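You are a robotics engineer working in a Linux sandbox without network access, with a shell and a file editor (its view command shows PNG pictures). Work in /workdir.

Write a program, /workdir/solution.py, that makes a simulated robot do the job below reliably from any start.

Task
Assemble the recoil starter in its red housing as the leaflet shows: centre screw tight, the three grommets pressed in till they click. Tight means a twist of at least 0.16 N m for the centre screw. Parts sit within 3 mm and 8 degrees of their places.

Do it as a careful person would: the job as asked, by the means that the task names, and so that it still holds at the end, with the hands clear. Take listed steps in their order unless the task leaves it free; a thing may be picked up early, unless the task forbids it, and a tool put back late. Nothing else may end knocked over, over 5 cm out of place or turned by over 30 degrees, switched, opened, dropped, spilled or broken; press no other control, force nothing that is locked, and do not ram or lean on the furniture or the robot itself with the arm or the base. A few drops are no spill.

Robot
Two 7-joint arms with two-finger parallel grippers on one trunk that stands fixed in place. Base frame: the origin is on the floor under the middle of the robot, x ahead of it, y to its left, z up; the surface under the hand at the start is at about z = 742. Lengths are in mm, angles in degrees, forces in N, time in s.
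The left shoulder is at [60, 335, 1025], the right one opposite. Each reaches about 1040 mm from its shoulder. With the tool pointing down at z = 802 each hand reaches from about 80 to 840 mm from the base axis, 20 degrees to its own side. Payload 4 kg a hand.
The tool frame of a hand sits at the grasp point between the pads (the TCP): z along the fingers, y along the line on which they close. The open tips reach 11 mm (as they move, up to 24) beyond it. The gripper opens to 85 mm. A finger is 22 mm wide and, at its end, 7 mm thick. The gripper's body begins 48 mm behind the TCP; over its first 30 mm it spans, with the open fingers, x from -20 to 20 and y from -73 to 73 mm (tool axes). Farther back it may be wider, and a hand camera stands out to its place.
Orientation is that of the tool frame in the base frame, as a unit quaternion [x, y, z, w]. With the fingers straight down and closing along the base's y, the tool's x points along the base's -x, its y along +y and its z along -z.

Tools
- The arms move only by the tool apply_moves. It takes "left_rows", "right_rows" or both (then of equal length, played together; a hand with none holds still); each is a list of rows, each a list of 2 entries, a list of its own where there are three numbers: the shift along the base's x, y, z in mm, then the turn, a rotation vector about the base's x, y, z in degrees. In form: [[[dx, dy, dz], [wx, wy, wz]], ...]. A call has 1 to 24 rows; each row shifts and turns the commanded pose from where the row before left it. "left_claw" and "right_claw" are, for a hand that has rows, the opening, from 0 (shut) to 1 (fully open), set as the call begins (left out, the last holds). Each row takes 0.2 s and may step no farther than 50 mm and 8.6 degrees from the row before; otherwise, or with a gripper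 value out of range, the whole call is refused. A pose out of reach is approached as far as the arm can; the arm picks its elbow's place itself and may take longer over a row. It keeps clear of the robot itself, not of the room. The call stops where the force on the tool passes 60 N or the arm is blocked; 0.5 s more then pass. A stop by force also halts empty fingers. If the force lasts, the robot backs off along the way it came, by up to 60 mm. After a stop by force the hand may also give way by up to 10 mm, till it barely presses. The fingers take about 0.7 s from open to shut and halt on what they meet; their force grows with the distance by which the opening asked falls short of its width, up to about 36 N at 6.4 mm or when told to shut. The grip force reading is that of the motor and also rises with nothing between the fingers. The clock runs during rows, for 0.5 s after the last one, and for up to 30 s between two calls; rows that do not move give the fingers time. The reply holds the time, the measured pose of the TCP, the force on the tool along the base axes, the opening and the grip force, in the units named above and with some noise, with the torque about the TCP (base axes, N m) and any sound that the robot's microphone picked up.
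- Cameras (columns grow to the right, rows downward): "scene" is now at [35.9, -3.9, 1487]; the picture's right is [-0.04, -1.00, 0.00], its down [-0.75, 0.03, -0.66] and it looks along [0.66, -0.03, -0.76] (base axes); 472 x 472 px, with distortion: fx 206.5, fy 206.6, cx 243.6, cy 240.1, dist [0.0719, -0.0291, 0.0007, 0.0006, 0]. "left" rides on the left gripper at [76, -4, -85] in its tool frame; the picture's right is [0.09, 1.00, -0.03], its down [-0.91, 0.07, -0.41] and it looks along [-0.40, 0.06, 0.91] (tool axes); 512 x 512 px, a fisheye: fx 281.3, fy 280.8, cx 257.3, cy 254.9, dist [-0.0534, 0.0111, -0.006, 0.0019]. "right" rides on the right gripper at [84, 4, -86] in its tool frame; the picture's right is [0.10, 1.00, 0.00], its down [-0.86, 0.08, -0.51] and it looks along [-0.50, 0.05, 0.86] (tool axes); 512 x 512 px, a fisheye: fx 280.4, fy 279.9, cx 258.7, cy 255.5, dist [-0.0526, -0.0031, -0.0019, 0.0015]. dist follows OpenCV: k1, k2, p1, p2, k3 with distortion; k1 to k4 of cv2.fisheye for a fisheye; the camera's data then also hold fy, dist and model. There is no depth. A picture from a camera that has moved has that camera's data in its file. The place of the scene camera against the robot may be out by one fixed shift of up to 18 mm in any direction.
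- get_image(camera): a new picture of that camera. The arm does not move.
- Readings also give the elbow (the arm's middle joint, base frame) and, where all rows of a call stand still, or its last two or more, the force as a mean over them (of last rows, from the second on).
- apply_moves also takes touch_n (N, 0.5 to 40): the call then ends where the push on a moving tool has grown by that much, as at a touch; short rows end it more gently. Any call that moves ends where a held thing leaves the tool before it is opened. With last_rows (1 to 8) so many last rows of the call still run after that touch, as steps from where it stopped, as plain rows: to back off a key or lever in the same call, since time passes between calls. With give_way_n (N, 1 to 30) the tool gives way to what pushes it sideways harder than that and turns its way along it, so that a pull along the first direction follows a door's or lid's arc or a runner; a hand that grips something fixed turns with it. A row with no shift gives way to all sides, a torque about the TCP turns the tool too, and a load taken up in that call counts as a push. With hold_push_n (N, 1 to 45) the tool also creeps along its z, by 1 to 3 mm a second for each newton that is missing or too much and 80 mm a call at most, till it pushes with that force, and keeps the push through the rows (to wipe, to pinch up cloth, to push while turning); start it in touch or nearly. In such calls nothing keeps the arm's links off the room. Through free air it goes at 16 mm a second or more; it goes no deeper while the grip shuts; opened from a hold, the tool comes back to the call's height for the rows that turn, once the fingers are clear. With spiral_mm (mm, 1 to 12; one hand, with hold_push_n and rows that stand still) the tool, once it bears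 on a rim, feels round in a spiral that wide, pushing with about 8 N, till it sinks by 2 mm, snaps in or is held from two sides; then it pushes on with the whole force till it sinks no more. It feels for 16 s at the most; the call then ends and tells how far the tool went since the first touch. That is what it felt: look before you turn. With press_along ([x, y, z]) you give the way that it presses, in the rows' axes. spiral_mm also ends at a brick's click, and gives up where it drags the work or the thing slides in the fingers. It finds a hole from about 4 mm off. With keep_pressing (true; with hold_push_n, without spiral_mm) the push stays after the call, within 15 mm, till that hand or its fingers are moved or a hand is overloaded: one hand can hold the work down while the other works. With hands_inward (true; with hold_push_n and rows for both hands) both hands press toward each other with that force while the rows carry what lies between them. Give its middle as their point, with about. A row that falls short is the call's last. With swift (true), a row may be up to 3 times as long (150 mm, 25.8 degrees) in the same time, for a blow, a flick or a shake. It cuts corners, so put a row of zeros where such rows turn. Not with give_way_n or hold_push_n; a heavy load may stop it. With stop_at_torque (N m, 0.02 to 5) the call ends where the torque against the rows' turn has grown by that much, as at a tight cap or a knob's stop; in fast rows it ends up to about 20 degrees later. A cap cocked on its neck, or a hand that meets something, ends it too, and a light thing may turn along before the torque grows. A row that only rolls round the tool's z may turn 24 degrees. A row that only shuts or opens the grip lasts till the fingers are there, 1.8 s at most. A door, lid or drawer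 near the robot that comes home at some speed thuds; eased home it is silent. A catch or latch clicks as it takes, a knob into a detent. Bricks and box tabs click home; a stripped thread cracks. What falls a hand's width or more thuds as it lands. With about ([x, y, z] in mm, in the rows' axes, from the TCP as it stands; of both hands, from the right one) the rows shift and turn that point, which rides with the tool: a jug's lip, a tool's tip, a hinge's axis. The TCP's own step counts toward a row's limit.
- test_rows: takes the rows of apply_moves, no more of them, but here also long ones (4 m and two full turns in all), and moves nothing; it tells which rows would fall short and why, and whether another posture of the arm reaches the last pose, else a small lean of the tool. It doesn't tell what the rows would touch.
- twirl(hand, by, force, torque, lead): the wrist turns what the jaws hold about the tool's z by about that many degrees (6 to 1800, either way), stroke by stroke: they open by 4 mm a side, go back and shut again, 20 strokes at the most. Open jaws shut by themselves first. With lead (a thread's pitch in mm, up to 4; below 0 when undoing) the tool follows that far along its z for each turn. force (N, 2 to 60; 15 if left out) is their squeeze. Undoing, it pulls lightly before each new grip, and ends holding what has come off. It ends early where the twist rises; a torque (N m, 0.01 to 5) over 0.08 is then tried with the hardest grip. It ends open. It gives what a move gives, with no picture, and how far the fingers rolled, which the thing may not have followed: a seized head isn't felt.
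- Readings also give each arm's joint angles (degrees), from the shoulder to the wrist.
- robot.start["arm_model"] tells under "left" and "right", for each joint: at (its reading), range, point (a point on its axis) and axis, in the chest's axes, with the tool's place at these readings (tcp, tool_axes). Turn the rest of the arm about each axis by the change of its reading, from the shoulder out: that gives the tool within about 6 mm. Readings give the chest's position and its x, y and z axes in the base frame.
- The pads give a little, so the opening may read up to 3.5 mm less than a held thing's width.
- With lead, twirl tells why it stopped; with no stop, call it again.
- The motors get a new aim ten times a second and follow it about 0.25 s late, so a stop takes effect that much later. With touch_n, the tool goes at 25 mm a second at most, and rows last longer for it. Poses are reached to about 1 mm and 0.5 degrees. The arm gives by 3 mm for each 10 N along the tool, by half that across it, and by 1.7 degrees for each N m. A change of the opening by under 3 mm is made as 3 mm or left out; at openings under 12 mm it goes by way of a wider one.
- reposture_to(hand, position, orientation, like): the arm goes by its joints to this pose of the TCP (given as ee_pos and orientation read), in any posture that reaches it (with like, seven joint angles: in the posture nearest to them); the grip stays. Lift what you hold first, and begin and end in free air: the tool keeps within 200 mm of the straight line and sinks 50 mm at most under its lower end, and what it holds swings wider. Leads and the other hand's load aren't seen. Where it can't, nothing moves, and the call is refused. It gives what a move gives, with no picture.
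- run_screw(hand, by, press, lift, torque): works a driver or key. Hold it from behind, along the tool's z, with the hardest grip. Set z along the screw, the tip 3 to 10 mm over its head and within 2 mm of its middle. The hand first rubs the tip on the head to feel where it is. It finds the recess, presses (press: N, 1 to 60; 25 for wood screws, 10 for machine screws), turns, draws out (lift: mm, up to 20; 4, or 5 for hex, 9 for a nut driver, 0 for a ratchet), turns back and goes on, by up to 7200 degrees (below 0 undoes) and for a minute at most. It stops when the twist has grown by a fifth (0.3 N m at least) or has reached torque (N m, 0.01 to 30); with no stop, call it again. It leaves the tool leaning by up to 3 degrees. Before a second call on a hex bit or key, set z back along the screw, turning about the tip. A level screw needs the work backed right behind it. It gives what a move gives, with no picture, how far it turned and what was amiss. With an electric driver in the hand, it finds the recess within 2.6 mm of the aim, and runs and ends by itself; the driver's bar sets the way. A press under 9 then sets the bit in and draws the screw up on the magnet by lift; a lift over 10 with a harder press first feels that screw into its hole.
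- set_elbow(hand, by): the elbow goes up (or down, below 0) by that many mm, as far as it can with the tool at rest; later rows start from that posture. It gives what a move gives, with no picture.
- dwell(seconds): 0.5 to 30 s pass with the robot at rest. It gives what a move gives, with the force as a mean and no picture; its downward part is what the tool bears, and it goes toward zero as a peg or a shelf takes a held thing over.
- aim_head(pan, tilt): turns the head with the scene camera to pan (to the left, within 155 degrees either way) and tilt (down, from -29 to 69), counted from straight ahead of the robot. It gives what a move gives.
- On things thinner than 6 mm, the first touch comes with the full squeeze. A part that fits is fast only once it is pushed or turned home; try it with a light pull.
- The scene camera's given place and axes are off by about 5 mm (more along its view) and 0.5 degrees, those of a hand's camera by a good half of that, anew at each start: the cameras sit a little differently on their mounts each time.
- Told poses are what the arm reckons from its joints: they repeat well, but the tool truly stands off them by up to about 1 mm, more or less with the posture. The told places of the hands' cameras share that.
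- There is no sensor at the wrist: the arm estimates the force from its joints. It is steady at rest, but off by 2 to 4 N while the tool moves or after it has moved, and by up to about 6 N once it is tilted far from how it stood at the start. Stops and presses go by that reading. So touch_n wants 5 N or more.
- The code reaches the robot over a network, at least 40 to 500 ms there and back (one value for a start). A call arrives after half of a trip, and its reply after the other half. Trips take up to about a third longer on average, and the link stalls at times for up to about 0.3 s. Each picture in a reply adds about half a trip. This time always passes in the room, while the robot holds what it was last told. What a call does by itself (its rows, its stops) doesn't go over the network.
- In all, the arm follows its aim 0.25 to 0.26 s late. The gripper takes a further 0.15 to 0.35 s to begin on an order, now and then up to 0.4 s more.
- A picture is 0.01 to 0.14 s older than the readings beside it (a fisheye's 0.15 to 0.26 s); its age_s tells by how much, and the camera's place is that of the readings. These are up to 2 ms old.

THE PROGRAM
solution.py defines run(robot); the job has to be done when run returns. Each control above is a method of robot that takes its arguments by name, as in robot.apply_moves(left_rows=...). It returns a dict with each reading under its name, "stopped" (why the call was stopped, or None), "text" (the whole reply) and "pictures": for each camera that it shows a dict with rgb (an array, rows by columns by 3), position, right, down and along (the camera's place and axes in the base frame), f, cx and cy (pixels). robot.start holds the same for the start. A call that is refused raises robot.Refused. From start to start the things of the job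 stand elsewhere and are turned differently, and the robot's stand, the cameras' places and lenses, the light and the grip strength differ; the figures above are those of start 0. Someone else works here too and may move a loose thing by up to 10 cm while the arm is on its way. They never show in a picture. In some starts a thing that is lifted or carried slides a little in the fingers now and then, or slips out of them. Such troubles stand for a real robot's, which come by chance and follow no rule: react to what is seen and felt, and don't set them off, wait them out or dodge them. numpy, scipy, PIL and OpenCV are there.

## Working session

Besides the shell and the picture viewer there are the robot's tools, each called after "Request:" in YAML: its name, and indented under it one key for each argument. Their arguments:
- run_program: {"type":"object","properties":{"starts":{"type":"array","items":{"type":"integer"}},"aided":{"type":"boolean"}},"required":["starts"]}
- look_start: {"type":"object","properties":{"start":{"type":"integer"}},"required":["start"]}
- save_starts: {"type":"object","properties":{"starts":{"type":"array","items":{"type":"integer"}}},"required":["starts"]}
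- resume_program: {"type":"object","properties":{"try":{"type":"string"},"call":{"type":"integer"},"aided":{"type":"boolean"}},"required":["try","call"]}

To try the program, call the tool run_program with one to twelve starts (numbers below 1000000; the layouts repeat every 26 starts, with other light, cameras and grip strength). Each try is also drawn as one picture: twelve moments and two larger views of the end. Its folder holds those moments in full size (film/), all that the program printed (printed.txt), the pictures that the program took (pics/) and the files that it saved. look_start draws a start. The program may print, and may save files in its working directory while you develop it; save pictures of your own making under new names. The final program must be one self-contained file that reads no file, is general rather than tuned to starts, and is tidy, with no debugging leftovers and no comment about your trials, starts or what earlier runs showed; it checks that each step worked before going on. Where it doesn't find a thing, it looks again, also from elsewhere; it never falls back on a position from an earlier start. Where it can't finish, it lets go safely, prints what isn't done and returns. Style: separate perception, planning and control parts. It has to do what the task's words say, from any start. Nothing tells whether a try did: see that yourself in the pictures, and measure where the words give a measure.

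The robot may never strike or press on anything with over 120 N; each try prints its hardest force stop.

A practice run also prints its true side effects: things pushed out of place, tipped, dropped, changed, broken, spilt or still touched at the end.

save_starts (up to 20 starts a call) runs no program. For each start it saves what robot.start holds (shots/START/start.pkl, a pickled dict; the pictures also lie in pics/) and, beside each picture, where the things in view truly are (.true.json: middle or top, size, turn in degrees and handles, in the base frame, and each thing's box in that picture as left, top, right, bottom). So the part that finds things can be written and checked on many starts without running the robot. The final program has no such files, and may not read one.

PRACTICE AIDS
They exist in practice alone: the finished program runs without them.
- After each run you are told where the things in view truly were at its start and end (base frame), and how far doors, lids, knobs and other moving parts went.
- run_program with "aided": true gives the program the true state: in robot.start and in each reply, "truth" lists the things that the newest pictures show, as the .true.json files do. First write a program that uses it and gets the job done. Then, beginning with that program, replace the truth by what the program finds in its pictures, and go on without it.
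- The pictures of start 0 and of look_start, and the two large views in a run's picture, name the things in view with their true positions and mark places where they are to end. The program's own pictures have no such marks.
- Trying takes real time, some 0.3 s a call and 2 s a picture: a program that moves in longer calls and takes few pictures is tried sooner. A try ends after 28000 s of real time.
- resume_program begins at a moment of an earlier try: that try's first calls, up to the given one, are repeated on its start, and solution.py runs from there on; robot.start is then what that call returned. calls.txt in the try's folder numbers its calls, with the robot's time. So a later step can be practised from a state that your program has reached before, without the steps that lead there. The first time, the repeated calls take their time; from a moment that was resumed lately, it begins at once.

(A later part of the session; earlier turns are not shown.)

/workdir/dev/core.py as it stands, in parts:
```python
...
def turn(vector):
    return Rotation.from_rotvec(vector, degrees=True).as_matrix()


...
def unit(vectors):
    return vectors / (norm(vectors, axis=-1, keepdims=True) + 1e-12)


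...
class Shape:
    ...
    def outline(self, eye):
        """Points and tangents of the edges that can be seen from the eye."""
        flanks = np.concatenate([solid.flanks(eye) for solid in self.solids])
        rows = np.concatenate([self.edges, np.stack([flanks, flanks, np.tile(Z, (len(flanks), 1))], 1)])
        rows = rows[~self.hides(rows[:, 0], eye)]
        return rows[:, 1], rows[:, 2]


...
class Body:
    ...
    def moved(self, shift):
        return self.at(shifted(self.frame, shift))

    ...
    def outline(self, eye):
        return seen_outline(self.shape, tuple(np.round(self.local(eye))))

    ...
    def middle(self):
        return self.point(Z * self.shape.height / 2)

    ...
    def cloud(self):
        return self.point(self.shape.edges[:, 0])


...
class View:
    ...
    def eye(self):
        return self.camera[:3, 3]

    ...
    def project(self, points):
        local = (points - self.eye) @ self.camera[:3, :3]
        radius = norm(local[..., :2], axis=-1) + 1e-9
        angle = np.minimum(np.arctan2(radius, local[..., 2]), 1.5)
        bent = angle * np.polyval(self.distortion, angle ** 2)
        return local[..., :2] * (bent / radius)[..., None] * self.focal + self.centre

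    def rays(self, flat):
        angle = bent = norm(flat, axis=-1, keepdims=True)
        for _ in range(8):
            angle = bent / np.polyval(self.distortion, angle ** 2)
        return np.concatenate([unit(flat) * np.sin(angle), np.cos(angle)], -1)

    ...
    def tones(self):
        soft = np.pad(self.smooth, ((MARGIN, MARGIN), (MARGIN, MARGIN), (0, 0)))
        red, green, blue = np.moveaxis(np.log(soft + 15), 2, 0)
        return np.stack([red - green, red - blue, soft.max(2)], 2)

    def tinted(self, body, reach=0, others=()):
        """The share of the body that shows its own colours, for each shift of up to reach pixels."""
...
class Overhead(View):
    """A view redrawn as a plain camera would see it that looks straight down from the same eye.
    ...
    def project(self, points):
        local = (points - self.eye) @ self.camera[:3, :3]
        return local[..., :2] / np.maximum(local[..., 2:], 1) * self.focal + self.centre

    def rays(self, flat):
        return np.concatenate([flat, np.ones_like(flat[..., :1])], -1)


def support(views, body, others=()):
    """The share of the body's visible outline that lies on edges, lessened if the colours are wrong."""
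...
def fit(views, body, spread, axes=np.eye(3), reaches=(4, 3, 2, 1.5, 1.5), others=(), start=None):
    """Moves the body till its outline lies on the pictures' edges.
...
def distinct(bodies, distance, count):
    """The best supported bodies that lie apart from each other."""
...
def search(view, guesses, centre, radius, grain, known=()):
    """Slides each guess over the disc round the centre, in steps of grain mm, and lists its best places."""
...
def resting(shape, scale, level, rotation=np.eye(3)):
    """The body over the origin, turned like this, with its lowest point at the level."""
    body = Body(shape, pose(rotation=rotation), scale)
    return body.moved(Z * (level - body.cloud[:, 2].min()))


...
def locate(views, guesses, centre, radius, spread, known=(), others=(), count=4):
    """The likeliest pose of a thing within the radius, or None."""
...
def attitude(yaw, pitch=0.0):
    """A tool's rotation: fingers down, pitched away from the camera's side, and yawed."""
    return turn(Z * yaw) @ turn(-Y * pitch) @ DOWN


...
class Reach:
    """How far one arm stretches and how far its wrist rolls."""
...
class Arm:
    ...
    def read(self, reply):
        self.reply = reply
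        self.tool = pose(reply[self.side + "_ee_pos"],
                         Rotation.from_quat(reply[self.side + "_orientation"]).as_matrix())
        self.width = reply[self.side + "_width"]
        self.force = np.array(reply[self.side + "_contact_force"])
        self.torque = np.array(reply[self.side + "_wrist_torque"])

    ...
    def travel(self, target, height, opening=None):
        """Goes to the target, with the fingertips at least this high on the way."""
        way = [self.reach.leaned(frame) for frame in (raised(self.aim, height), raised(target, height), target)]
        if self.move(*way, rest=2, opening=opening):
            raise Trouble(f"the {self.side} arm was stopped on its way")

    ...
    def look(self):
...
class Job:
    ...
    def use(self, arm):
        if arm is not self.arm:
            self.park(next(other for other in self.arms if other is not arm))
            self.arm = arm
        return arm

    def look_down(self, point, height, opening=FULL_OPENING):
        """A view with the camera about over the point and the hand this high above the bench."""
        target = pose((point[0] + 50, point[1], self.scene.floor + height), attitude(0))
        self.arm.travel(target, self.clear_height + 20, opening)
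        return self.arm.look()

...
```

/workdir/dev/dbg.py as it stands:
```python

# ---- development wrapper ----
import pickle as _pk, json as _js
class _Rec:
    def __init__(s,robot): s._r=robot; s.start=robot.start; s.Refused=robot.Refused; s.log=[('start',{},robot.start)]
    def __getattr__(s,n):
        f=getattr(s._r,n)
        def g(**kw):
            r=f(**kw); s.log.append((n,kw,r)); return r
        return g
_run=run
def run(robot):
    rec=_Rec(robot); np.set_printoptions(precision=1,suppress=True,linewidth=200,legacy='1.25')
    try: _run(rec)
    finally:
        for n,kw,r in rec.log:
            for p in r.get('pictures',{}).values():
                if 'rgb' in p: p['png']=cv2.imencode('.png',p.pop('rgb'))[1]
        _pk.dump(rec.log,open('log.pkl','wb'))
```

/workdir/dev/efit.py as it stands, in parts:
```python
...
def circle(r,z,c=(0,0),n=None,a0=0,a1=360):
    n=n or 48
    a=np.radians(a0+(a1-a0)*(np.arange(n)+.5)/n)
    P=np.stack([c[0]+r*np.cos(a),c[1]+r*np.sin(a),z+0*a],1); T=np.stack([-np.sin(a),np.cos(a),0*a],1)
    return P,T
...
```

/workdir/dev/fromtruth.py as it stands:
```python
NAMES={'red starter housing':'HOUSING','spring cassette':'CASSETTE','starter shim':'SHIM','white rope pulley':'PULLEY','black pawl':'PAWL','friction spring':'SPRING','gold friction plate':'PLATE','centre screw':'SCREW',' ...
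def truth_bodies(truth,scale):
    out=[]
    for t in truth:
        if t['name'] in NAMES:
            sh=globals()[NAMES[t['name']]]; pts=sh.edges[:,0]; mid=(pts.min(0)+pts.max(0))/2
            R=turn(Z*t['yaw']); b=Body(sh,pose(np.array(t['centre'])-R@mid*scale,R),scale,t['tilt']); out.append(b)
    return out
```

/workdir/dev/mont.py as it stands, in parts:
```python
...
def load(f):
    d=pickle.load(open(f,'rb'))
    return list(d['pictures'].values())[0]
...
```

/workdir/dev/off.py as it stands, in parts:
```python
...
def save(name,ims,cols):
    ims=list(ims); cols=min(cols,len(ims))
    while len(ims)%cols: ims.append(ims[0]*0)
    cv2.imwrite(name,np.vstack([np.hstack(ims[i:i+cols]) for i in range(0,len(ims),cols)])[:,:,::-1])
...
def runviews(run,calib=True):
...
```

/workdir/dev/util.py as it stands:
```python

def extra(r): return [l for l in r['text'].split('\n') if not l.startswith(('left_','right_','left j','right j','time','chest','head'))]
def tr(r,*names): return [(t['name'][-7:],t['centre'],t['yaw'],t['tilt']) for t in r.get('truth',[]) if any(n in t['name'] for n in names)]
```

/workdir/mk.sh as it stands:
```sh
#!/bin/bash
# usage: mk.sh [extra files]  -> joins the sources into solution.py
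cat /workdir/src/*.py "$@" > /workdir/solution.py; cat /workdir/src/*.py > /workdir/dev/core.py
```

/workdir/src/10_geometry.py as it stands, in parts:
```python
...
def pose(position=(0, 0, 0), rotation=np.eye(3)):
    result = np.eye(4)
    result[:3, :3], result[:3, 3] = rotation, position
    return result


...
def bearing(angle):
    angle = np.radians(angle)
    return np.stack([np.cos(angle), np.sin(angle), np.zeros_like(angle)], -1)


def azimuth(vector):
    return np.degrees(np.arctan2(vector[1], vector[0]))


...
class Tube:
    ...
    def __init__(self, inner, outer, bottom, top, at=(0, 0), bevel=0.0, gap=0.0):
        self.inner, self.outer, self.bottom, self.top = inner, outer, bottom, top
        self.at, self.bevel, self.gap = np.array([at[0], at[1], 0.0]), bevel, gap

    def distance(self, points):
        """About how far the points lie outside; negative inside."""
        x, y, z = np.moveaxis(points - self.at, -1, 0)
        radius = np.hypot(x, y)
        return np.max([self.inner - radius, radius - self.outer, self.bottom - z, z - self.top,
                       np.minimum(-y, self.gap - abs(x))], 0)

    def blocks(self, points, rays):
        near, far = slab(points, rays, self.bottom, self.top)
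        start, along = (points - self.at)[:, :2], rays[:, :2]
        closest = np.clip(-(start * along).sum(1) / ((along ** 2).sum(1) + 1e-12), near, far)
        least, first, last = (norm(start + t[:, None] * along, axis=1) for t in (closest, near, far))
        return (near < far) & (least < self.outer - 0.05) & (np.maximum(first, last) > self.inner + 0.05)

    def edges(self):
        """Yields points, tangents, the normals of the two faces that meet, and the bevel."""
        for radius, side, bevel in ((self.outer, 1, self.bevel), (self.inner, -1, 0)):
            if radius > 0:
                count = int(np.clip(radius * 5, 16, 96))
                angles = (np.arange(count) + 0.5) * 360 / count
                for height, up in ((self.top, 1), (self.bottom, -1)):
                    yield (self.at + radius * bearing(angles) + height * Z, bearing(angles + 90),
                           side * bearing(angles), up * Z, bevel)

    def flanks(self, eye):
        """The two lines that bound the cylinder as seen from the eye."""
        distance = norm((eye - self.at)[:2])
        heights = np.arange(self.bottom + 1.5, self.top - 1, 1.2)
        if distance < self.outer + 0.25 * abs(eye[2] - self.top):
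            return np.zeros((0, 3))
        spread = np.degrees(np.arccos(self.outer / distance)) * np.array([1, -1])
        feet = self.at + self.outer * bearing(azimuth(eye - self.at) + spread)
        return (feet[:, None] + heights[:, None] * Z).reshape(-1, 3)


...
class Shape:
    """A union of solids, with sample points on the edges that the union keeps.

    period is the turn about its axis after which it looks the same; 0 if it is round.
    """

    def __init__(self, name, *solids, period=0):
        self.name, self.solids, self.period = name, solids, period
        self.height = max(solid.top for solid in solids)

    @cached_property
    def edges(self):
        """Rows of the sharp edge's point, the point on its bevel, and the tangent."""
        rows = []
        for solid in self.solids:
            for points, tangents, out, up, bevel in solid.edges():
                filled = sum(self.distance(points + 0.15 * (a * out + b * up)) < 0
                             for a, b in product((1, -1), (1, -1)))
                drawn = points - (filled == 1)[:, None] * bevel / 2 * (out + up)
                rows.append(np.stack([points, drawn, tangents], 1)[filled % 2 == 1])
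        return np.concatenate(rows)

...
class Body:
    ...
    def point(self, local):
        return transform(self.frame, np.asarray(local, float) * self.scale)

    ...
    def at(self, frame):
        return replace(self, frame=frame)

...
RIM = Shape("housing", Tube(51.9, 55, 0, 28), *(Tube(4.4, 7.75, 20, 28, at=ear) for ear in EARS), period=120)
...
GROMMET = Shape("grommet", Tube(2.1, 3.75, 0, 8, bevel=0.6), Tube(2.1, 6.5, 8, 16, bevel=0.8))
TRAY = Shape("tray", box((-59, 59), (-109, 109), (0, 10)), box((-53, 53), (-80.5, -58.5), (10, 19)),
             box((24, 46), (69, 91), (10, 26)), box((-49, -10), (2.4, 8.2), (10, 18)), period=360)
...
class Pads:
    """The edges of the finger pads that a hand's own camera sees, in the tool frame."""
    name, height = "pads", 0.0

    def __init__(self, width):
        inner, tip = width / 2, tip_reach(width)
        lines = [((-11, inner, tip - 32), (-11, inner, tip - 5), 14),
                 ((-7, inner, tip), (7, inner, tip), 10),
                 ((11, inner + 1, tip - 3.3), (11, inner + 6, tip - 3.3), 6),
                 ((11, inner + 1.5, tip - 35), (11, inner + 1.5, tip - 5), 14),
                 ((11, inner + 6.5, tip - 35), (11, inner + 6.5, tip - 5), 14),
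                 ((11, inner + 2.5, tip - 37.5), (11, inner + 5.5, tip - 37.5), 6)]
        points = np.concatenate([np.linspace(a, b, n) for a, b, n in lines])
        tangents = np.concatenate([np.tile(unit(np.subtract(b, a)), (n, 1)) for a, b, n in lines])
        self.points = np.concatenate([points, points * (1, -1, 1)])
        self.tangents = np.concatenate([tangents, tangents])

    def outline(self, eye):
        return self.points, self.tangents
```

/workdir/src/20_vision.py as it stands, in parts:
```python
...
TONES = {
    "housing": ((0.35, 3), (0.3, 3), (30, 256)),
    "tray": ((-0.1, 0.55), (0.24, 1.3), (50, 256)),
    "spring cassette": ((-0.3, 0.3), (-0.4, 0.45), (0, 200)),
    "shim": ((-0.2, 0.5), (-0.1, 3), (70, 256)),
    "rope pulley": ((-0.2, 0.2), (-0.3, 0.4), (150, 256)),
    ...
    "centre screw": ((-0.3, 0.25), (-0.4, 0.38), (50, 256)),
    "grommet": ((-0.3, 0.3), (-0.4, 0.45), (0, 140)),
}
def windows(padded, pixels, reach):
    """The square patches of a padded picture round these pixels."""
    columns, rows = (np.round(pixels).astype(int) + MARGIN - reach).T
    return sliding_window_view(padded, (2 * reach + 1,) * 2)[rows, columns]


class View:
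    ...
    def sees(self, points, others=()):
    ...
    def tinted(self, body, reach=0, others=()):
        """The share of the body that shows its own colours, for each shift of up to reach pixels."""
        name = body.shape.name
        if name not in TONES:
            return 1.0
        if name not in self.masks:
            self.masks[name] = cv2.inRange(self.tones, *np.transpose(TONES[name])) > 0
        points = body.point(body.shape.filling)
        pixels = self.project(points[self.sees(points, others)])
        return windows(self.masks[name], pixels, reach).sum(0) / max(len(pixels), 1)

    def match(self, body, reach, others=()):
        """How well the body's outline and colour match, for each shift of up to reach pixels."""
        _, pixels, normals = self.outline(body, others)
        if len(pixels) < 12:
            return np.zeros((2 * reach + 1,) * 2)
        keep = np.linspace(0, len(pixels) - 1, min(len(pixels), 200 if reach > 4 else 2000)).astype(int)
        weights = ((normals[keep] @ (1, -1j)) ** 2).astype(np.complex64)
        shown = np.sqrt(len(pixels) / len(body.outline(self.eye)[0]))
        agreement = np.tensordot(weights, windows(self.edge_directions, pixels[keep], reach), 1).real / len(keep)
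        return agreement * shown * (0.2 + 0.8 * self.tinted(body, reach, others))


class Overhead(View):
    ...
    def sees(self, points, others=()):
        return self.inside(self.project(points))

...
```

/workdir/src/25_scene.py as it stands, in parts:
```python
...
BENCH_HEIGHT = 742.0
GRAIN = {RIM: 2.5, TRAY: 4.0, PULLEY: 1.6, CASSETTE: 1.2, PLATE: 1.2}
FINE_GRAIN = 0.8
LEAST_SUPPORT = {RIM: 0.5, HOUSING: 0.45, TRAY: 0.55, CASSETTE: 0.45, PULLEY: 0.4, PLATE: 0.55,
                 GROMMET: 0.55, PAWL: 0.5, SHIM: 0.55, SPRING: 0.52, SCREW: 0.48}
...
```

View /tmp/a.png

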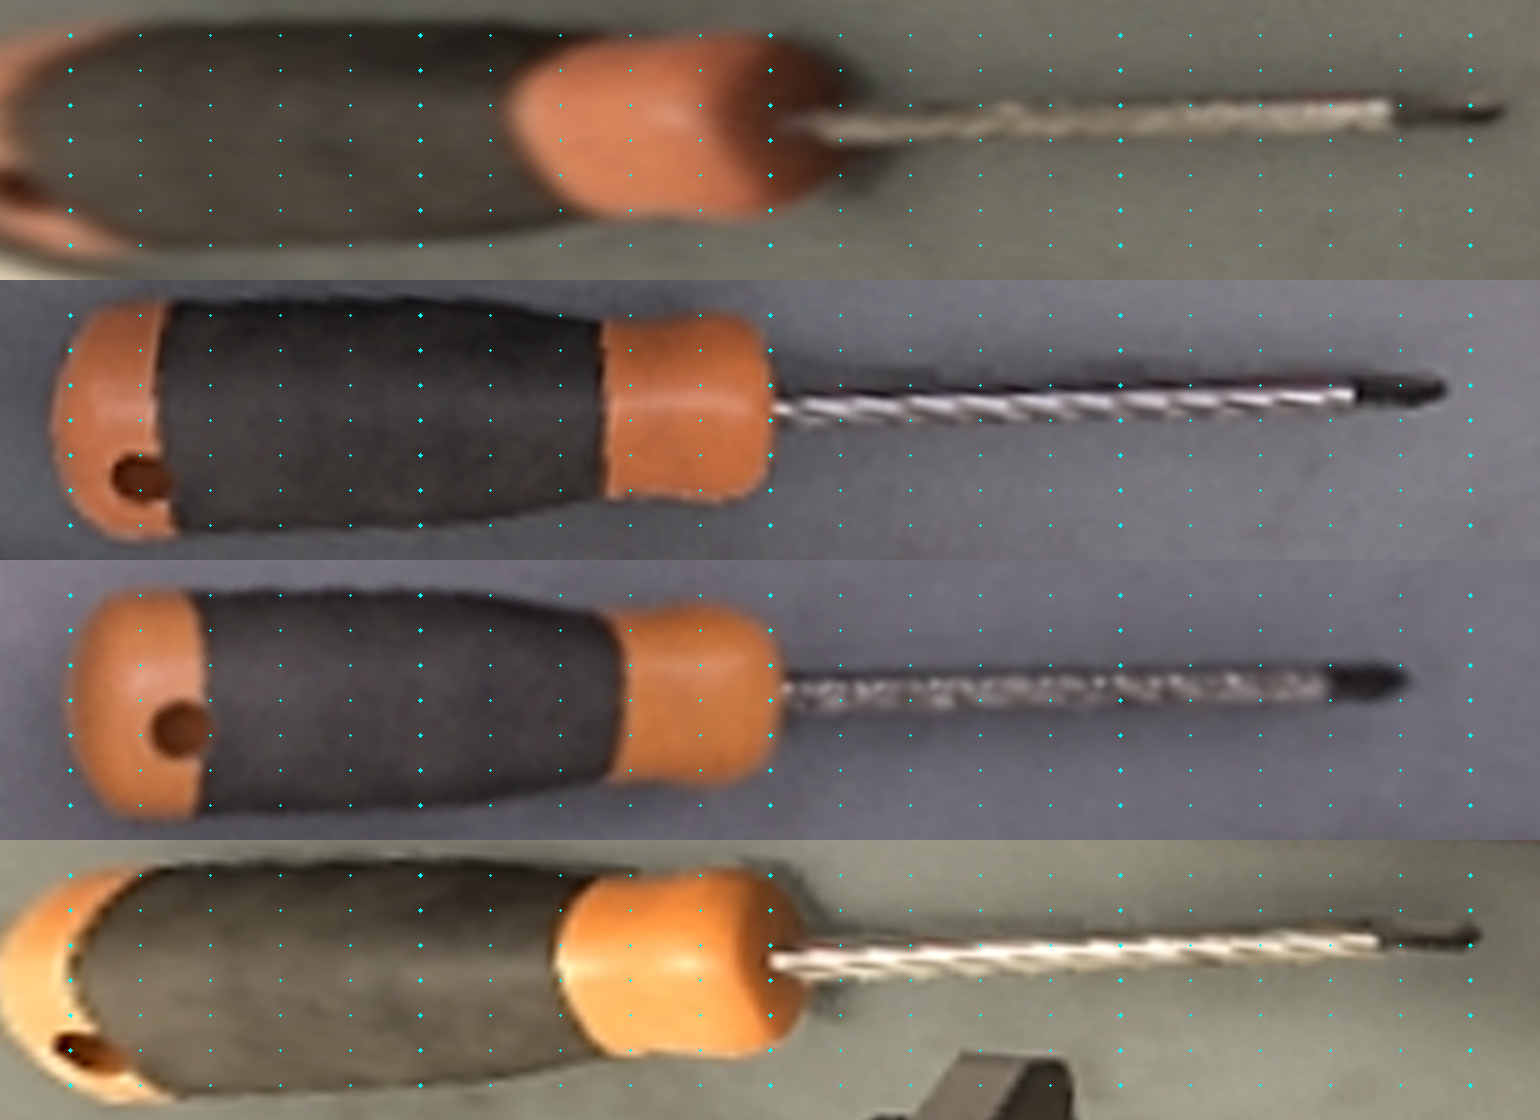

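```bash
cd /workdir; python - <<'E'
s=open('src/10_geometry.py').read()
s=s.replace('''        self.at, self.bevel, self.gap = np.array([at[0], at[1], 0.0]), bevel, gap

''','''        self.at, self.bevel, self.gap = np.array([at[0], at[1], 0.0]), bevel, gap

    def girth(self, height):
        return self.outer

''')
s=s.replace("radius - self.outer, self.bottom - z","radius - self.girth(z), self.bottom - z")
s=s.replace("        return (near < far) & (least < self.outer - 0.05) &","        outer = self.girth(points[:, 2] + closest * rays[:, 2])\n        return (near < far) & (least < outer - 0.05) &")
s=s.replace('''        for radius, side, bevel in ((self.outer, 1, self.bevel), (self.inner, -1, 0)):
            if radius > 0:
                count = int(np.clip(radius * 5, 16, 96))
                angles = (np.arange(count) + 0.5) * 360 / count
                for height, up in ((self.top, 1), (self.bottom, -1)):
                    yield''','''        for height, up in ((self.top, 1), (self.bottom, -1)):
            for radius, side, bevel in ((self.girth(height), 1, self.bevel), (self.inner, -1, 0)):
                if radius > 0:
                    count = int(np.clip(radius * 5, 16, 96))
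                    angles = (np.arange(count) + 0.5) * 360 / count
                    yield''')
s=s.replace('''        spread = np.degrees(np.arccos(self.outer / distance)) * np.array([1, -1])
        feet = self.at + self.outer * bearing(azimuth(eye - self.at) + spread)
        return (feet[:, None] + heights[:, None] * Z).reshape(-1, 3)
''','''        radii = np.broadcast_to(self.girth(heights), heights.shape)
        angles = azimuth(eye - self.at) + np.outer((1, -1), np.degrees(np.arccos(radii / distance)))
        return (self.at + radii[:, None] * bearing(angles) + heights[:, None] * Z).reshape(-1, 3)


class Spindle(Tube):
    """An upright solid of revolution, given by pairs of height and radius."""

    def __init__(self, *profile):
        self.heights, self.radii = np.transpose(profile)
        super().__init__(0, self.radii.max(), self.heights[0], self.heights[-1])

    def girth(self, height):
        return np.interp(height, self.heights, self.radii)
''')
s=s.replace('''TRAY = Shape(''','''DRIVER = Shape("screwdriver", Spindle((0, 0.7), (4, 2.4), (12, 2.9), (100, 2.9)),
               Spindle((100, 8), (101.5, 11), (105, 13), (111, 13.2), (118, 12.4), (125, 12.2)),
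               Spindle((125, 12.6), (133, 14), (143, 15.6), (153, 16.1), (185, 16.1)),
               Spindle((185, 16.5), (191, 16.3), (196, 13.5), (200, 7)))
TRAY = Shape(''')
open('src/10_geometry.py','w').write(s)
s=open('src/25_scene.py').read()
s=s.replace("GRAIN = {RIM: 2.5,","GRAIN = {DRIVER: 2.5, RIM: 2.5,").replace("LEAST_SUPPORT = {","LEAST_SUPPORT = {DRIVER: 0.4, ")
open('src/25_scene.py','w').write(s)
E
cat > dev/exp6.py <<'E'

def run(robot):
    job=Job(robot); views=[]
    for arm, spots in zip(job.arms[::-1], (((570, 0), (600, 60), (520, 60)),((520, 100), (650, 120), (660, 0)))):
        job.use(arm)
        views += [job.look_down(spot, 173, opening) for spot, opening in zip(spots, (55, 70, 85))]
    for p in ((700,100),(715,40),(730,-20),(650,40)): job.look_down(p,100)
    for yaw,p,h in ((-90,(720,0),110),(-90,(700,60),110)):
        arm.travel(pose((*p,739+h),attitude(yaw)),850); arm.look()
    m=robot.start['arm_model']['left']; print(m['range'],arm.reach.span,arm.reach.hand_length,arm.reach.shoulder)
E
./mk.sh dev/util.py dev/exp6.py dev/dbg.py; cd dev; python - <<'E'
from off import *
log=pickle.load(open('/workdir/runs/010_start53/log.pkl','rb')); s=log[0][2]
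for side in('left','right'):
    m=s['arm_model'][side]; print(np.array(m['range']).tolist(),m['at']); r=Reach(s,side); print(r.span,r.hand_length,r.shoulder,np.linalg.norm(np.diff(m['point'],axis=0),axis=1), s.get(side+" joints allow a turn about the tool's z of"))
E
```

```text
[[-175.0, 175.0], [-126.0, 126.0], [-175.0, 175.0], [2.0, 145.0], [-175.0, 175.0], [-117.0, 117.0], [-175.0, 175.0]] [-25.41, 37.51, -57.77, 79.58, 31.24, 79.87, 147.45]
721.2507850318909 309.5052503593437 [  57.7  334.9 1024.8] [128.51 210.5  210.43 208.51 105.98 167.5 ] None
[[-175.0, 175.0], [-126.0, 126.0], [-175.0, 175.0], [2.0, 145.0], [-175.0, 175.0], [-117.0, 117.0], [-175.0, 175.0]] [-15.09, 19.8, -53.43, 87.78, 15.98, 80.36, 140.57]
721.1871219479181 309.50105007899407 [  58.6 -335.2 1024.8] [128.51 210.42 210.51 208.55 105.88 167.4 ] None
```

Request:
resume_program:
  try: "015_start53"
  call: 457
  aided: true

```text
start 53: the program ran to its end; ended at 1067 s after 27 calls; force stops 0; side effects: none; picture: runs/016_start53/film.png
truly, at the start (base frame, mm): red starter housing middle [540.0, 53.0, 762.0], turned -114.0 degrees; spring cassette middle [534.0, 364.0, 745.0], turned -40.0 degrees; starter shim middle [590.0, -65.0, 756.0], turned -86.0 degrees; white rope pulley middle [619.0, 250.0, 752.0], turned -99.0 degrees; black pawl middle [681.0, -50.0, 753.0], turned 9.0 degrees; black pawl middle [638.0, -84.0, 753.0], turned -15.0 degrees; friction spring middle [609.0, -111.0, 753.0], turned -121.0 degrees; gold friction plate middle [489.0, 195.0, 744.0], turned -75.0 degrees; centre screw middle [676.0, -101.0, 757.0], turned -84.0 degrees; rubber grommet middle [523.0, -65.0, 758.0], turned -87.0 degrees; rubber grommet middle [509.0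, -123.0, 757.0], turned -107.0 degrees; rubber grommet middle [542.0, -141.0, 757.0], turned -82.0 degrees; new filter middle [492.0, 475.0, 764.0], turned -56.0 degrees; scrap tray middle [657.0, 447.0, 755.0], turned -80.0 degrees; cross screwdriver middle [726.0, 45.0, 754.0], turned -74.0 degrees; orange ring nut middle [619.0, -321.0, 750.0], turned -37.0 degrees
truly, at the end (base frame, mm): red starter housing middle [525.0, 55.0, 762.0], turned 95.0 degrees; white rope pulley middle [532.0, 56.0, 768.0], turned -85.0 degrees; black pawl middle [681.0, -50.0, 753.0], turned 9.0 degrees; black pawl middle [524.0, 74.0, 777.0], turned 95.0 degrees; gold friction plate middle [532.0, 56.0, 786.0], turned 159.0 degrees; centre screw middle [532.0, 56.0, 780.0], turned -166.0 degrees; rubber grommet middle [523.0, -65.0, 758.0], turned -87.0 degrees; rubber grommet middle [472.0, 51.0, 768.0], turned 86.0 degrees; rubber grommet middle [569.0, 8.0, 771.0], turned 102.0 degrees; cross screwdriver middle [726.0, 45.0, 754.0], turned -74.0 degrees; recoil starter leaflet middle [888.0, 105.0, 882.0], turned -85.0 degrees; iron impeller middle [507.0, -420.0, 753.0], turned -41.0 degrees; cream diffuser middle [496.0, -566.0, 765.0], turned -31.0 degrees; red neck ring middle [598.0, -401.0, 742.0]; orange ring nut middle [619.0, -321.0, 750.0], turned -37.0 degrees; grey hose tail middle [724.0, -323.0, 762.0], turned -121.0 degrees
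[[-175.0, 175.0], [-126.0, 126.0], [-175.0, 175.0], [2.0, 145.0], [-175.0, 175.0], [-117.0, 117.0], [-175.0, 175.0]] 721.2507850318909 309.5052503593437 [  57.7  334.9 1024.8]
```

```bash
cd /workdir/dev; cat > a5.py <<'E'
from off import *
V,log=runviews('016_start53'); vs=[v for v in V.values() if v.side=='left']
t0=time.time()
g=[resting(DRIVER,1.0,739.5,turn(Z*yaw)@turn(Y*86)) for yaw in range(0,360,5)]
d=locate(vs[:3],g,(700,60),300,(5,5,3,2,2,3,4)); print(time.time()-t0,d.position,d.axis,d.scale,d.support)
d=fit(vs[3:],d,(5,5,3,2,2,3,4)); print(d.position,d.axis,d.scale,d.support,d.middle,d.cloud[:,2].min())
ims=[]
for v in vs[3:]:
    c=d.middle; a=d.axis; w=unit(np.cross(v.eye-c,a)); sc=d.scale
    A,B=np.meshgrid(np.arange(-108,108,1/7),np.arange(-18,18,1/7))
    im=cv2.remap(v.rgb,v.project(c+sc*(A[...,None]*a+B[...,None]*w)).astype(np.float32),None,cv2.INTER_CUBIC)
    P=v.outline(d)[0]; n=np.cross(a,w); P=v.eye+(P-v.eye)*(((c-v.eye)@n)/((P-v.eye)@n))[:,None]
    for p in (P-c)/sc: cv2.circle(im,(int(round((p@a+108)*7)),int(round((p@w+18)*7))),1,(0,255,255),-1)
    ims.append(im); print(support([v],d))
save('/tmp/a.png',ims[:3]+ims[4:],1)
E
python a5.py
```

```text
9.132098913192749 [508.41 -43.1  741.34] [ 1.   -0.04 -0.03] 1.0045131126060707 0.29962996
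[510.09 -41.14 747.91] [ 1.   -0.06 -0.07] 1.001163483468934 0.28032368 [609.77 -47.03 740.62] 717.9637892653774
0.23333582
0.29718167
0.32191142
0.23773587
0.28963625
0.33058628
```

View /tmp/a.png

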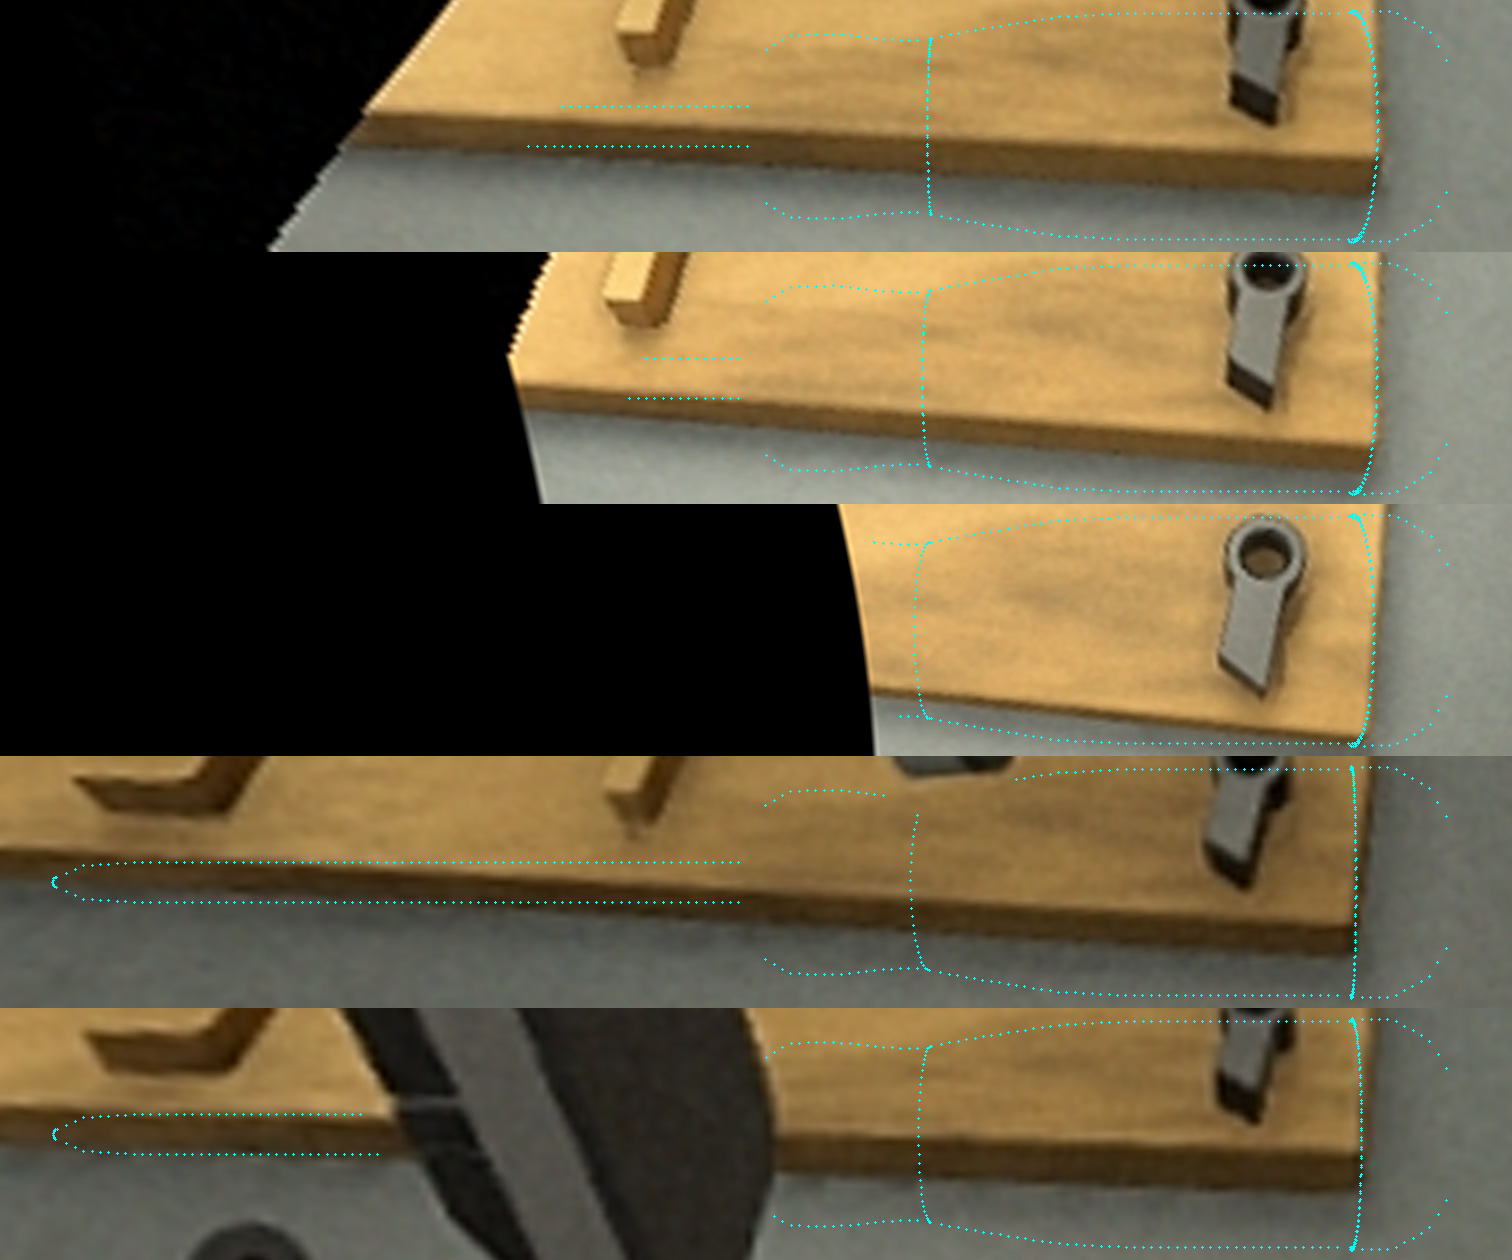

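```bash
cd /workdir; python - <<'E'
s=open('src/10_geometry.py').read()
a=s.index('DRIVER = Shape('); b=s.index('TRAY = Shape(')
s=s[:a]+'''RUBBER = Shape("rubber", Spindle((125, 12.6), (133, 14), (143, 15.6), (153, 16.1), (185, 16.1)))
TRIM = Shape("trim", Spindle((100, 8), (101.5, 11), (105, 13), (111, 13.2), (118, 12.4), (125, 12.2)),
             Spindle((185, 16.5), (191, 16.3), (196, 13.5), (200, 7)))
HANDLE = Shape("screwdriver", *RUBBER.solids, *TRIM.solids, pieces=(RUBBER, TRIM))
DRIVER = Shape("screwdriver", *HANDLE.solids, Spindle((0, 0.7), (4, 2.4), (12, 2.9), (100, 2.9)), pieces=(RUBBER, TRIM))
'''+s[b:]
s=s.replace('''    period is the turn about its axis after which it looks the same; 0 if it is round.
    """

    def __init__(self, name, *solids, period=0):
        self.name, self.solids, self.period = name, solids, period
''','''    period is the turn about its axis after which it looks the same; 0 if it is round.
    pieces are its parts of one colour each.
    """

    def __init__(self, name, *solids, period=0, pieces=()):
        self.name, self.solids, self.period, self.pieces = name, solids, period, pieces or (self,)
''')
s=s.replace('name, height = "pads", 0.0','height, pieces = 0.0, ()')
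open('src/10_geometry.py','w').write(s)
s=open('src/20_vision.py').read()
a=s.index('        name = body.shape.name\n'); b=s.index('    def match(')
s=s[:a]+'''        share = 1.0
        for piece in body.shape.pieces:
            if piece.name not in self.masks:
                self.masks[piece.name] = cv2.inRange(self.tones, *np.transpose(TONES[piece.name])) > 0
            points = body.point(piece.filling)
            pixels = self.project(points[self.sees(points, others)])
            share = share * windows(self.masks[piece.name], pixels, reach).sum(0) / max(len(pixels), 1)
        return share

'''+s[b:]
s=s.replace('''    "grommet": (''','''    "rubber": ((-0.3, 0.3), (-0.4, 0.45), (0, 150)),
    "trim": ((0.22, 1.2), (0.55, 3), (60, 256)),
    "grommet": (''')
open('src/20_vision.py','w').write(s)
s=open('src/25_scene.py').read()
s=s.replace("GRAIN = {DRIVER: 2.5,","GRAIN = {HANDLE: 3.0,").replace("LEAST_SUPPORT = {","LEAST_SUPPORT = {HANDLE: 0.4, ")
open('src/25_scene.py','w').write(s)
s=open('dev/a5.py').read()
s=s.replace("resting(DRIVER,1.0,739.5,","resting(HANDLE,1.0,739.5,").replace("range(0,360,5)","range(0,360,10)").replace("d=fit(vs[3:],d,(5,5,3,2,2,3,4))","d=fit(vs[3:],d,(5,5,3,2,2,3,4));print(d.position,d.axis,d.scale,d.support);d=fit(vs[3:],replace(d,shape=DRIVER),(5,5,3,2,2,3,4))")
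open('dev/a5.py','w').write(s)
E
./mk.sh; cd dev; python a5.py
```

```text
2.8163678646087646 [740.87 180.23 745.27] [0.89 0.45 0.11] 1.0298915335276506 0.09568628889791081
[750.27 173.43 747.26] [0.87 0.48 0.13] 1.034617495148247 0.06249494102165868
[747.91 171.8  751.98] [0.88 0.46 0.12] 1.0484720547140542 0.019045139733072997 [840.   220.19 765.08] 751.2654112408735
0.0015873830722514355
0.0018301618781909018
0.07069219440353461
0.0016495487273372753
0.00013103410252642578
0.0012502868970235188
```

View /tmp/a.png

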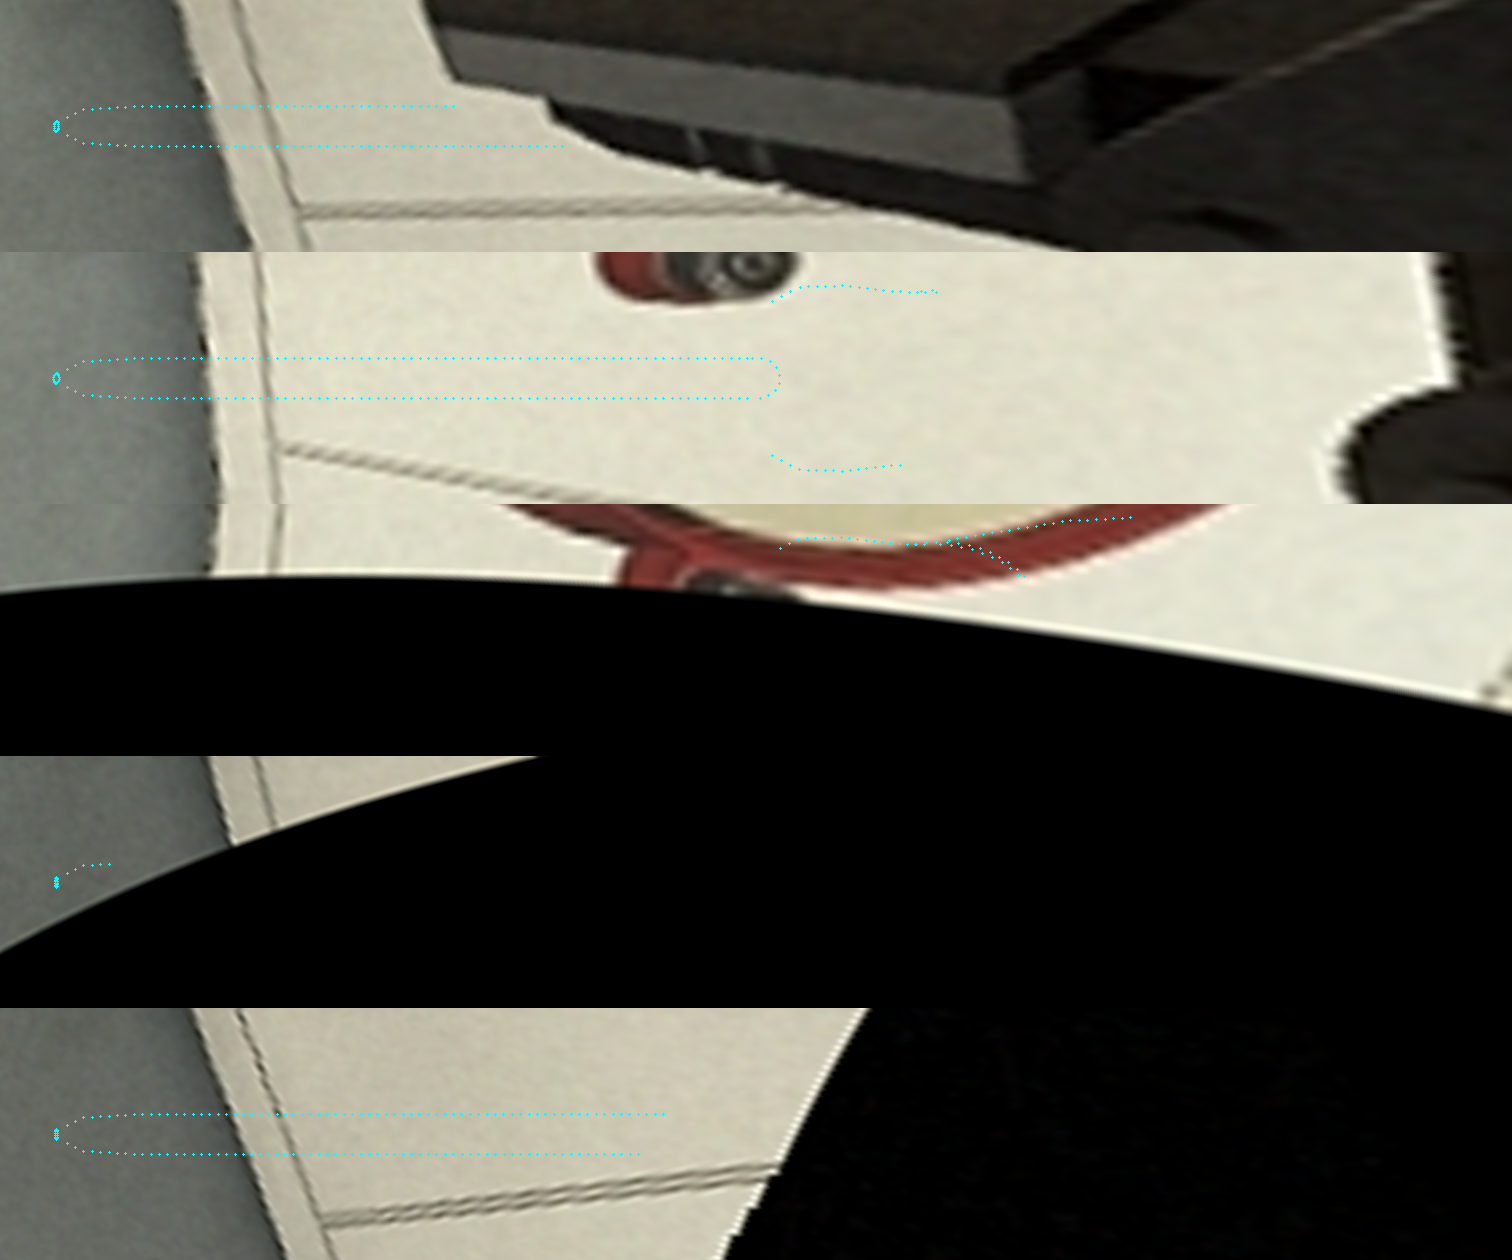

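```bash
cd /workdir/dev; cat > a6.py <<'E'
from off import *
V,log=runviews('016_start53'); vs=[v for v in V.values() if v.side=='left']
d=resting(DRIVER,.99,739.5,turn(Z*106)@turn(Y*86)); d=d.moved((np.array([726,45,0])-d.middle)*(1,1,0))
d=fit(vs[3:],d,(5,5,3,2,2,3,4),reaches=(8,6,4,3,2,1.5,1.5)); print(d.position,d.axis,d.scale,d.support,d.middle)
h=replace(d,shape=HANDLE)
for v in vs[:3]:
    o=Overhead(v,(v.eye[2]-750)/3,[])
    print(support([v],h),v.tinted(h),o.tinted(h),o.match(h,3).max(),[np.median(windows(v.tones[...,k],v.project(h.point(p.filling)),0)).round(2) for p in (RUBBER,TRIM) for k in range(3)])
    g=[resting(HANDLE,1.0,739.5,turn(Z*yaw)@turn(Y*86)) for yaw in range(0,360,10)]
    print([(b.middle.round(),round(azimuth(b.axis)),round(b.support,2)) for b in distinct(search(v,g,np.array([700,60,750.]),300,3.0),9,3)])
pickle.dump((d.frame,d.scale),open('/tmp/d.pkl','wb'))
E
python a6.py
```

```text
[752.6  -50.44 743.13] [-0.27  0.96  0.06] 0.9884433486329398 0.21646648964185392 [725.49  44.43 749.13]
0.22663755458515283 [[0.]] [[0.]] 0.11059247255325318 [np.float32(0.05), np.float32(0.18), np.float32(87.38), np.float32(nan), np.float32(nan), np.float32(nan)]
[(array([766., 249., 750.]), -150, np.float64(0.12)), (array([778., 207., 750.]), -160, np.float64(0.11)), (array([715.,  -9., 750.]), 0, np.float64(0.11))]
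0.16804979253112035 [[0.]] [[0.]] 0.11219772100448609 [np.float32(0.05), np.float32(0.17), np.float32(98.26), np.float32(nan), np.float32(nan), np.float32(nan)]
[(array([910., -48., 750.]), 150, np.float64(0.13)), (array([805.,  30., 750.]), -20, np.float64(0.12)), (array([922.,  -6., 750.]), 160, np.float64(0.12))]
0.1957068582182949 [[0.]] [[0.]] 0.10196956396102906 [np.float32(0.04), np.float32(0.16), np.float32(73.76), np.float32(nan), np.float32(nan), np.float32(nan)]
[(array([916., 189., 750.]), -150, np.float64(0.13)), (array([877., 201., 750.]), -130, np.float64(0.11)), (array([703., 144., 750.]), -80, np.float64(0.11))]
numpy/_core/fromnumeric.py:3860: RuntimeWarning: Mean of empty slice.
  return _methods._mean(a, axis=axis, dtype=dtype,
numpy/_core/_methods.py:144: RuntimeWarning: invalid value encountered in divide
  ret = ret.dtype.type(ret / rcount)
```

```bash
cd /workdir; sed -i 's/points + 0.15 \* (a \* out + b \* up)) < 0/points + 0.15 * a * out + 0.04 * b * up) < 0/' src/10_geometry.py; ./mk.sh; cd dev; sed -i "s/save('\/tmp\/a.png',ims\[:3\]+ims\[4:\],1)/save('\/tmp\/a.png',[ims[0],ims[2],ims[5]],1)/" a5.py; python a5.py
```

```text
4.271522521972656 [753.44 -51.36 741.77] [-0.28  0.96  0.07] 0.9960779790568344 0.7420028252480706
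[753.13 -50.54 742.56] [-0.28  0.96  0.06] 0.9906849017550154 0.7050889457794901
[752.68 -50.62 743.05] [-0.27  0.96  0.06] 0.9900529098528066 0.6943128675691835 [725.51  44.39 749.1 ] 737.9457824263299
0.7899107
0.73771906
0.5939746115315975
0.5824076
0.7496722
0.7004482425698387
```

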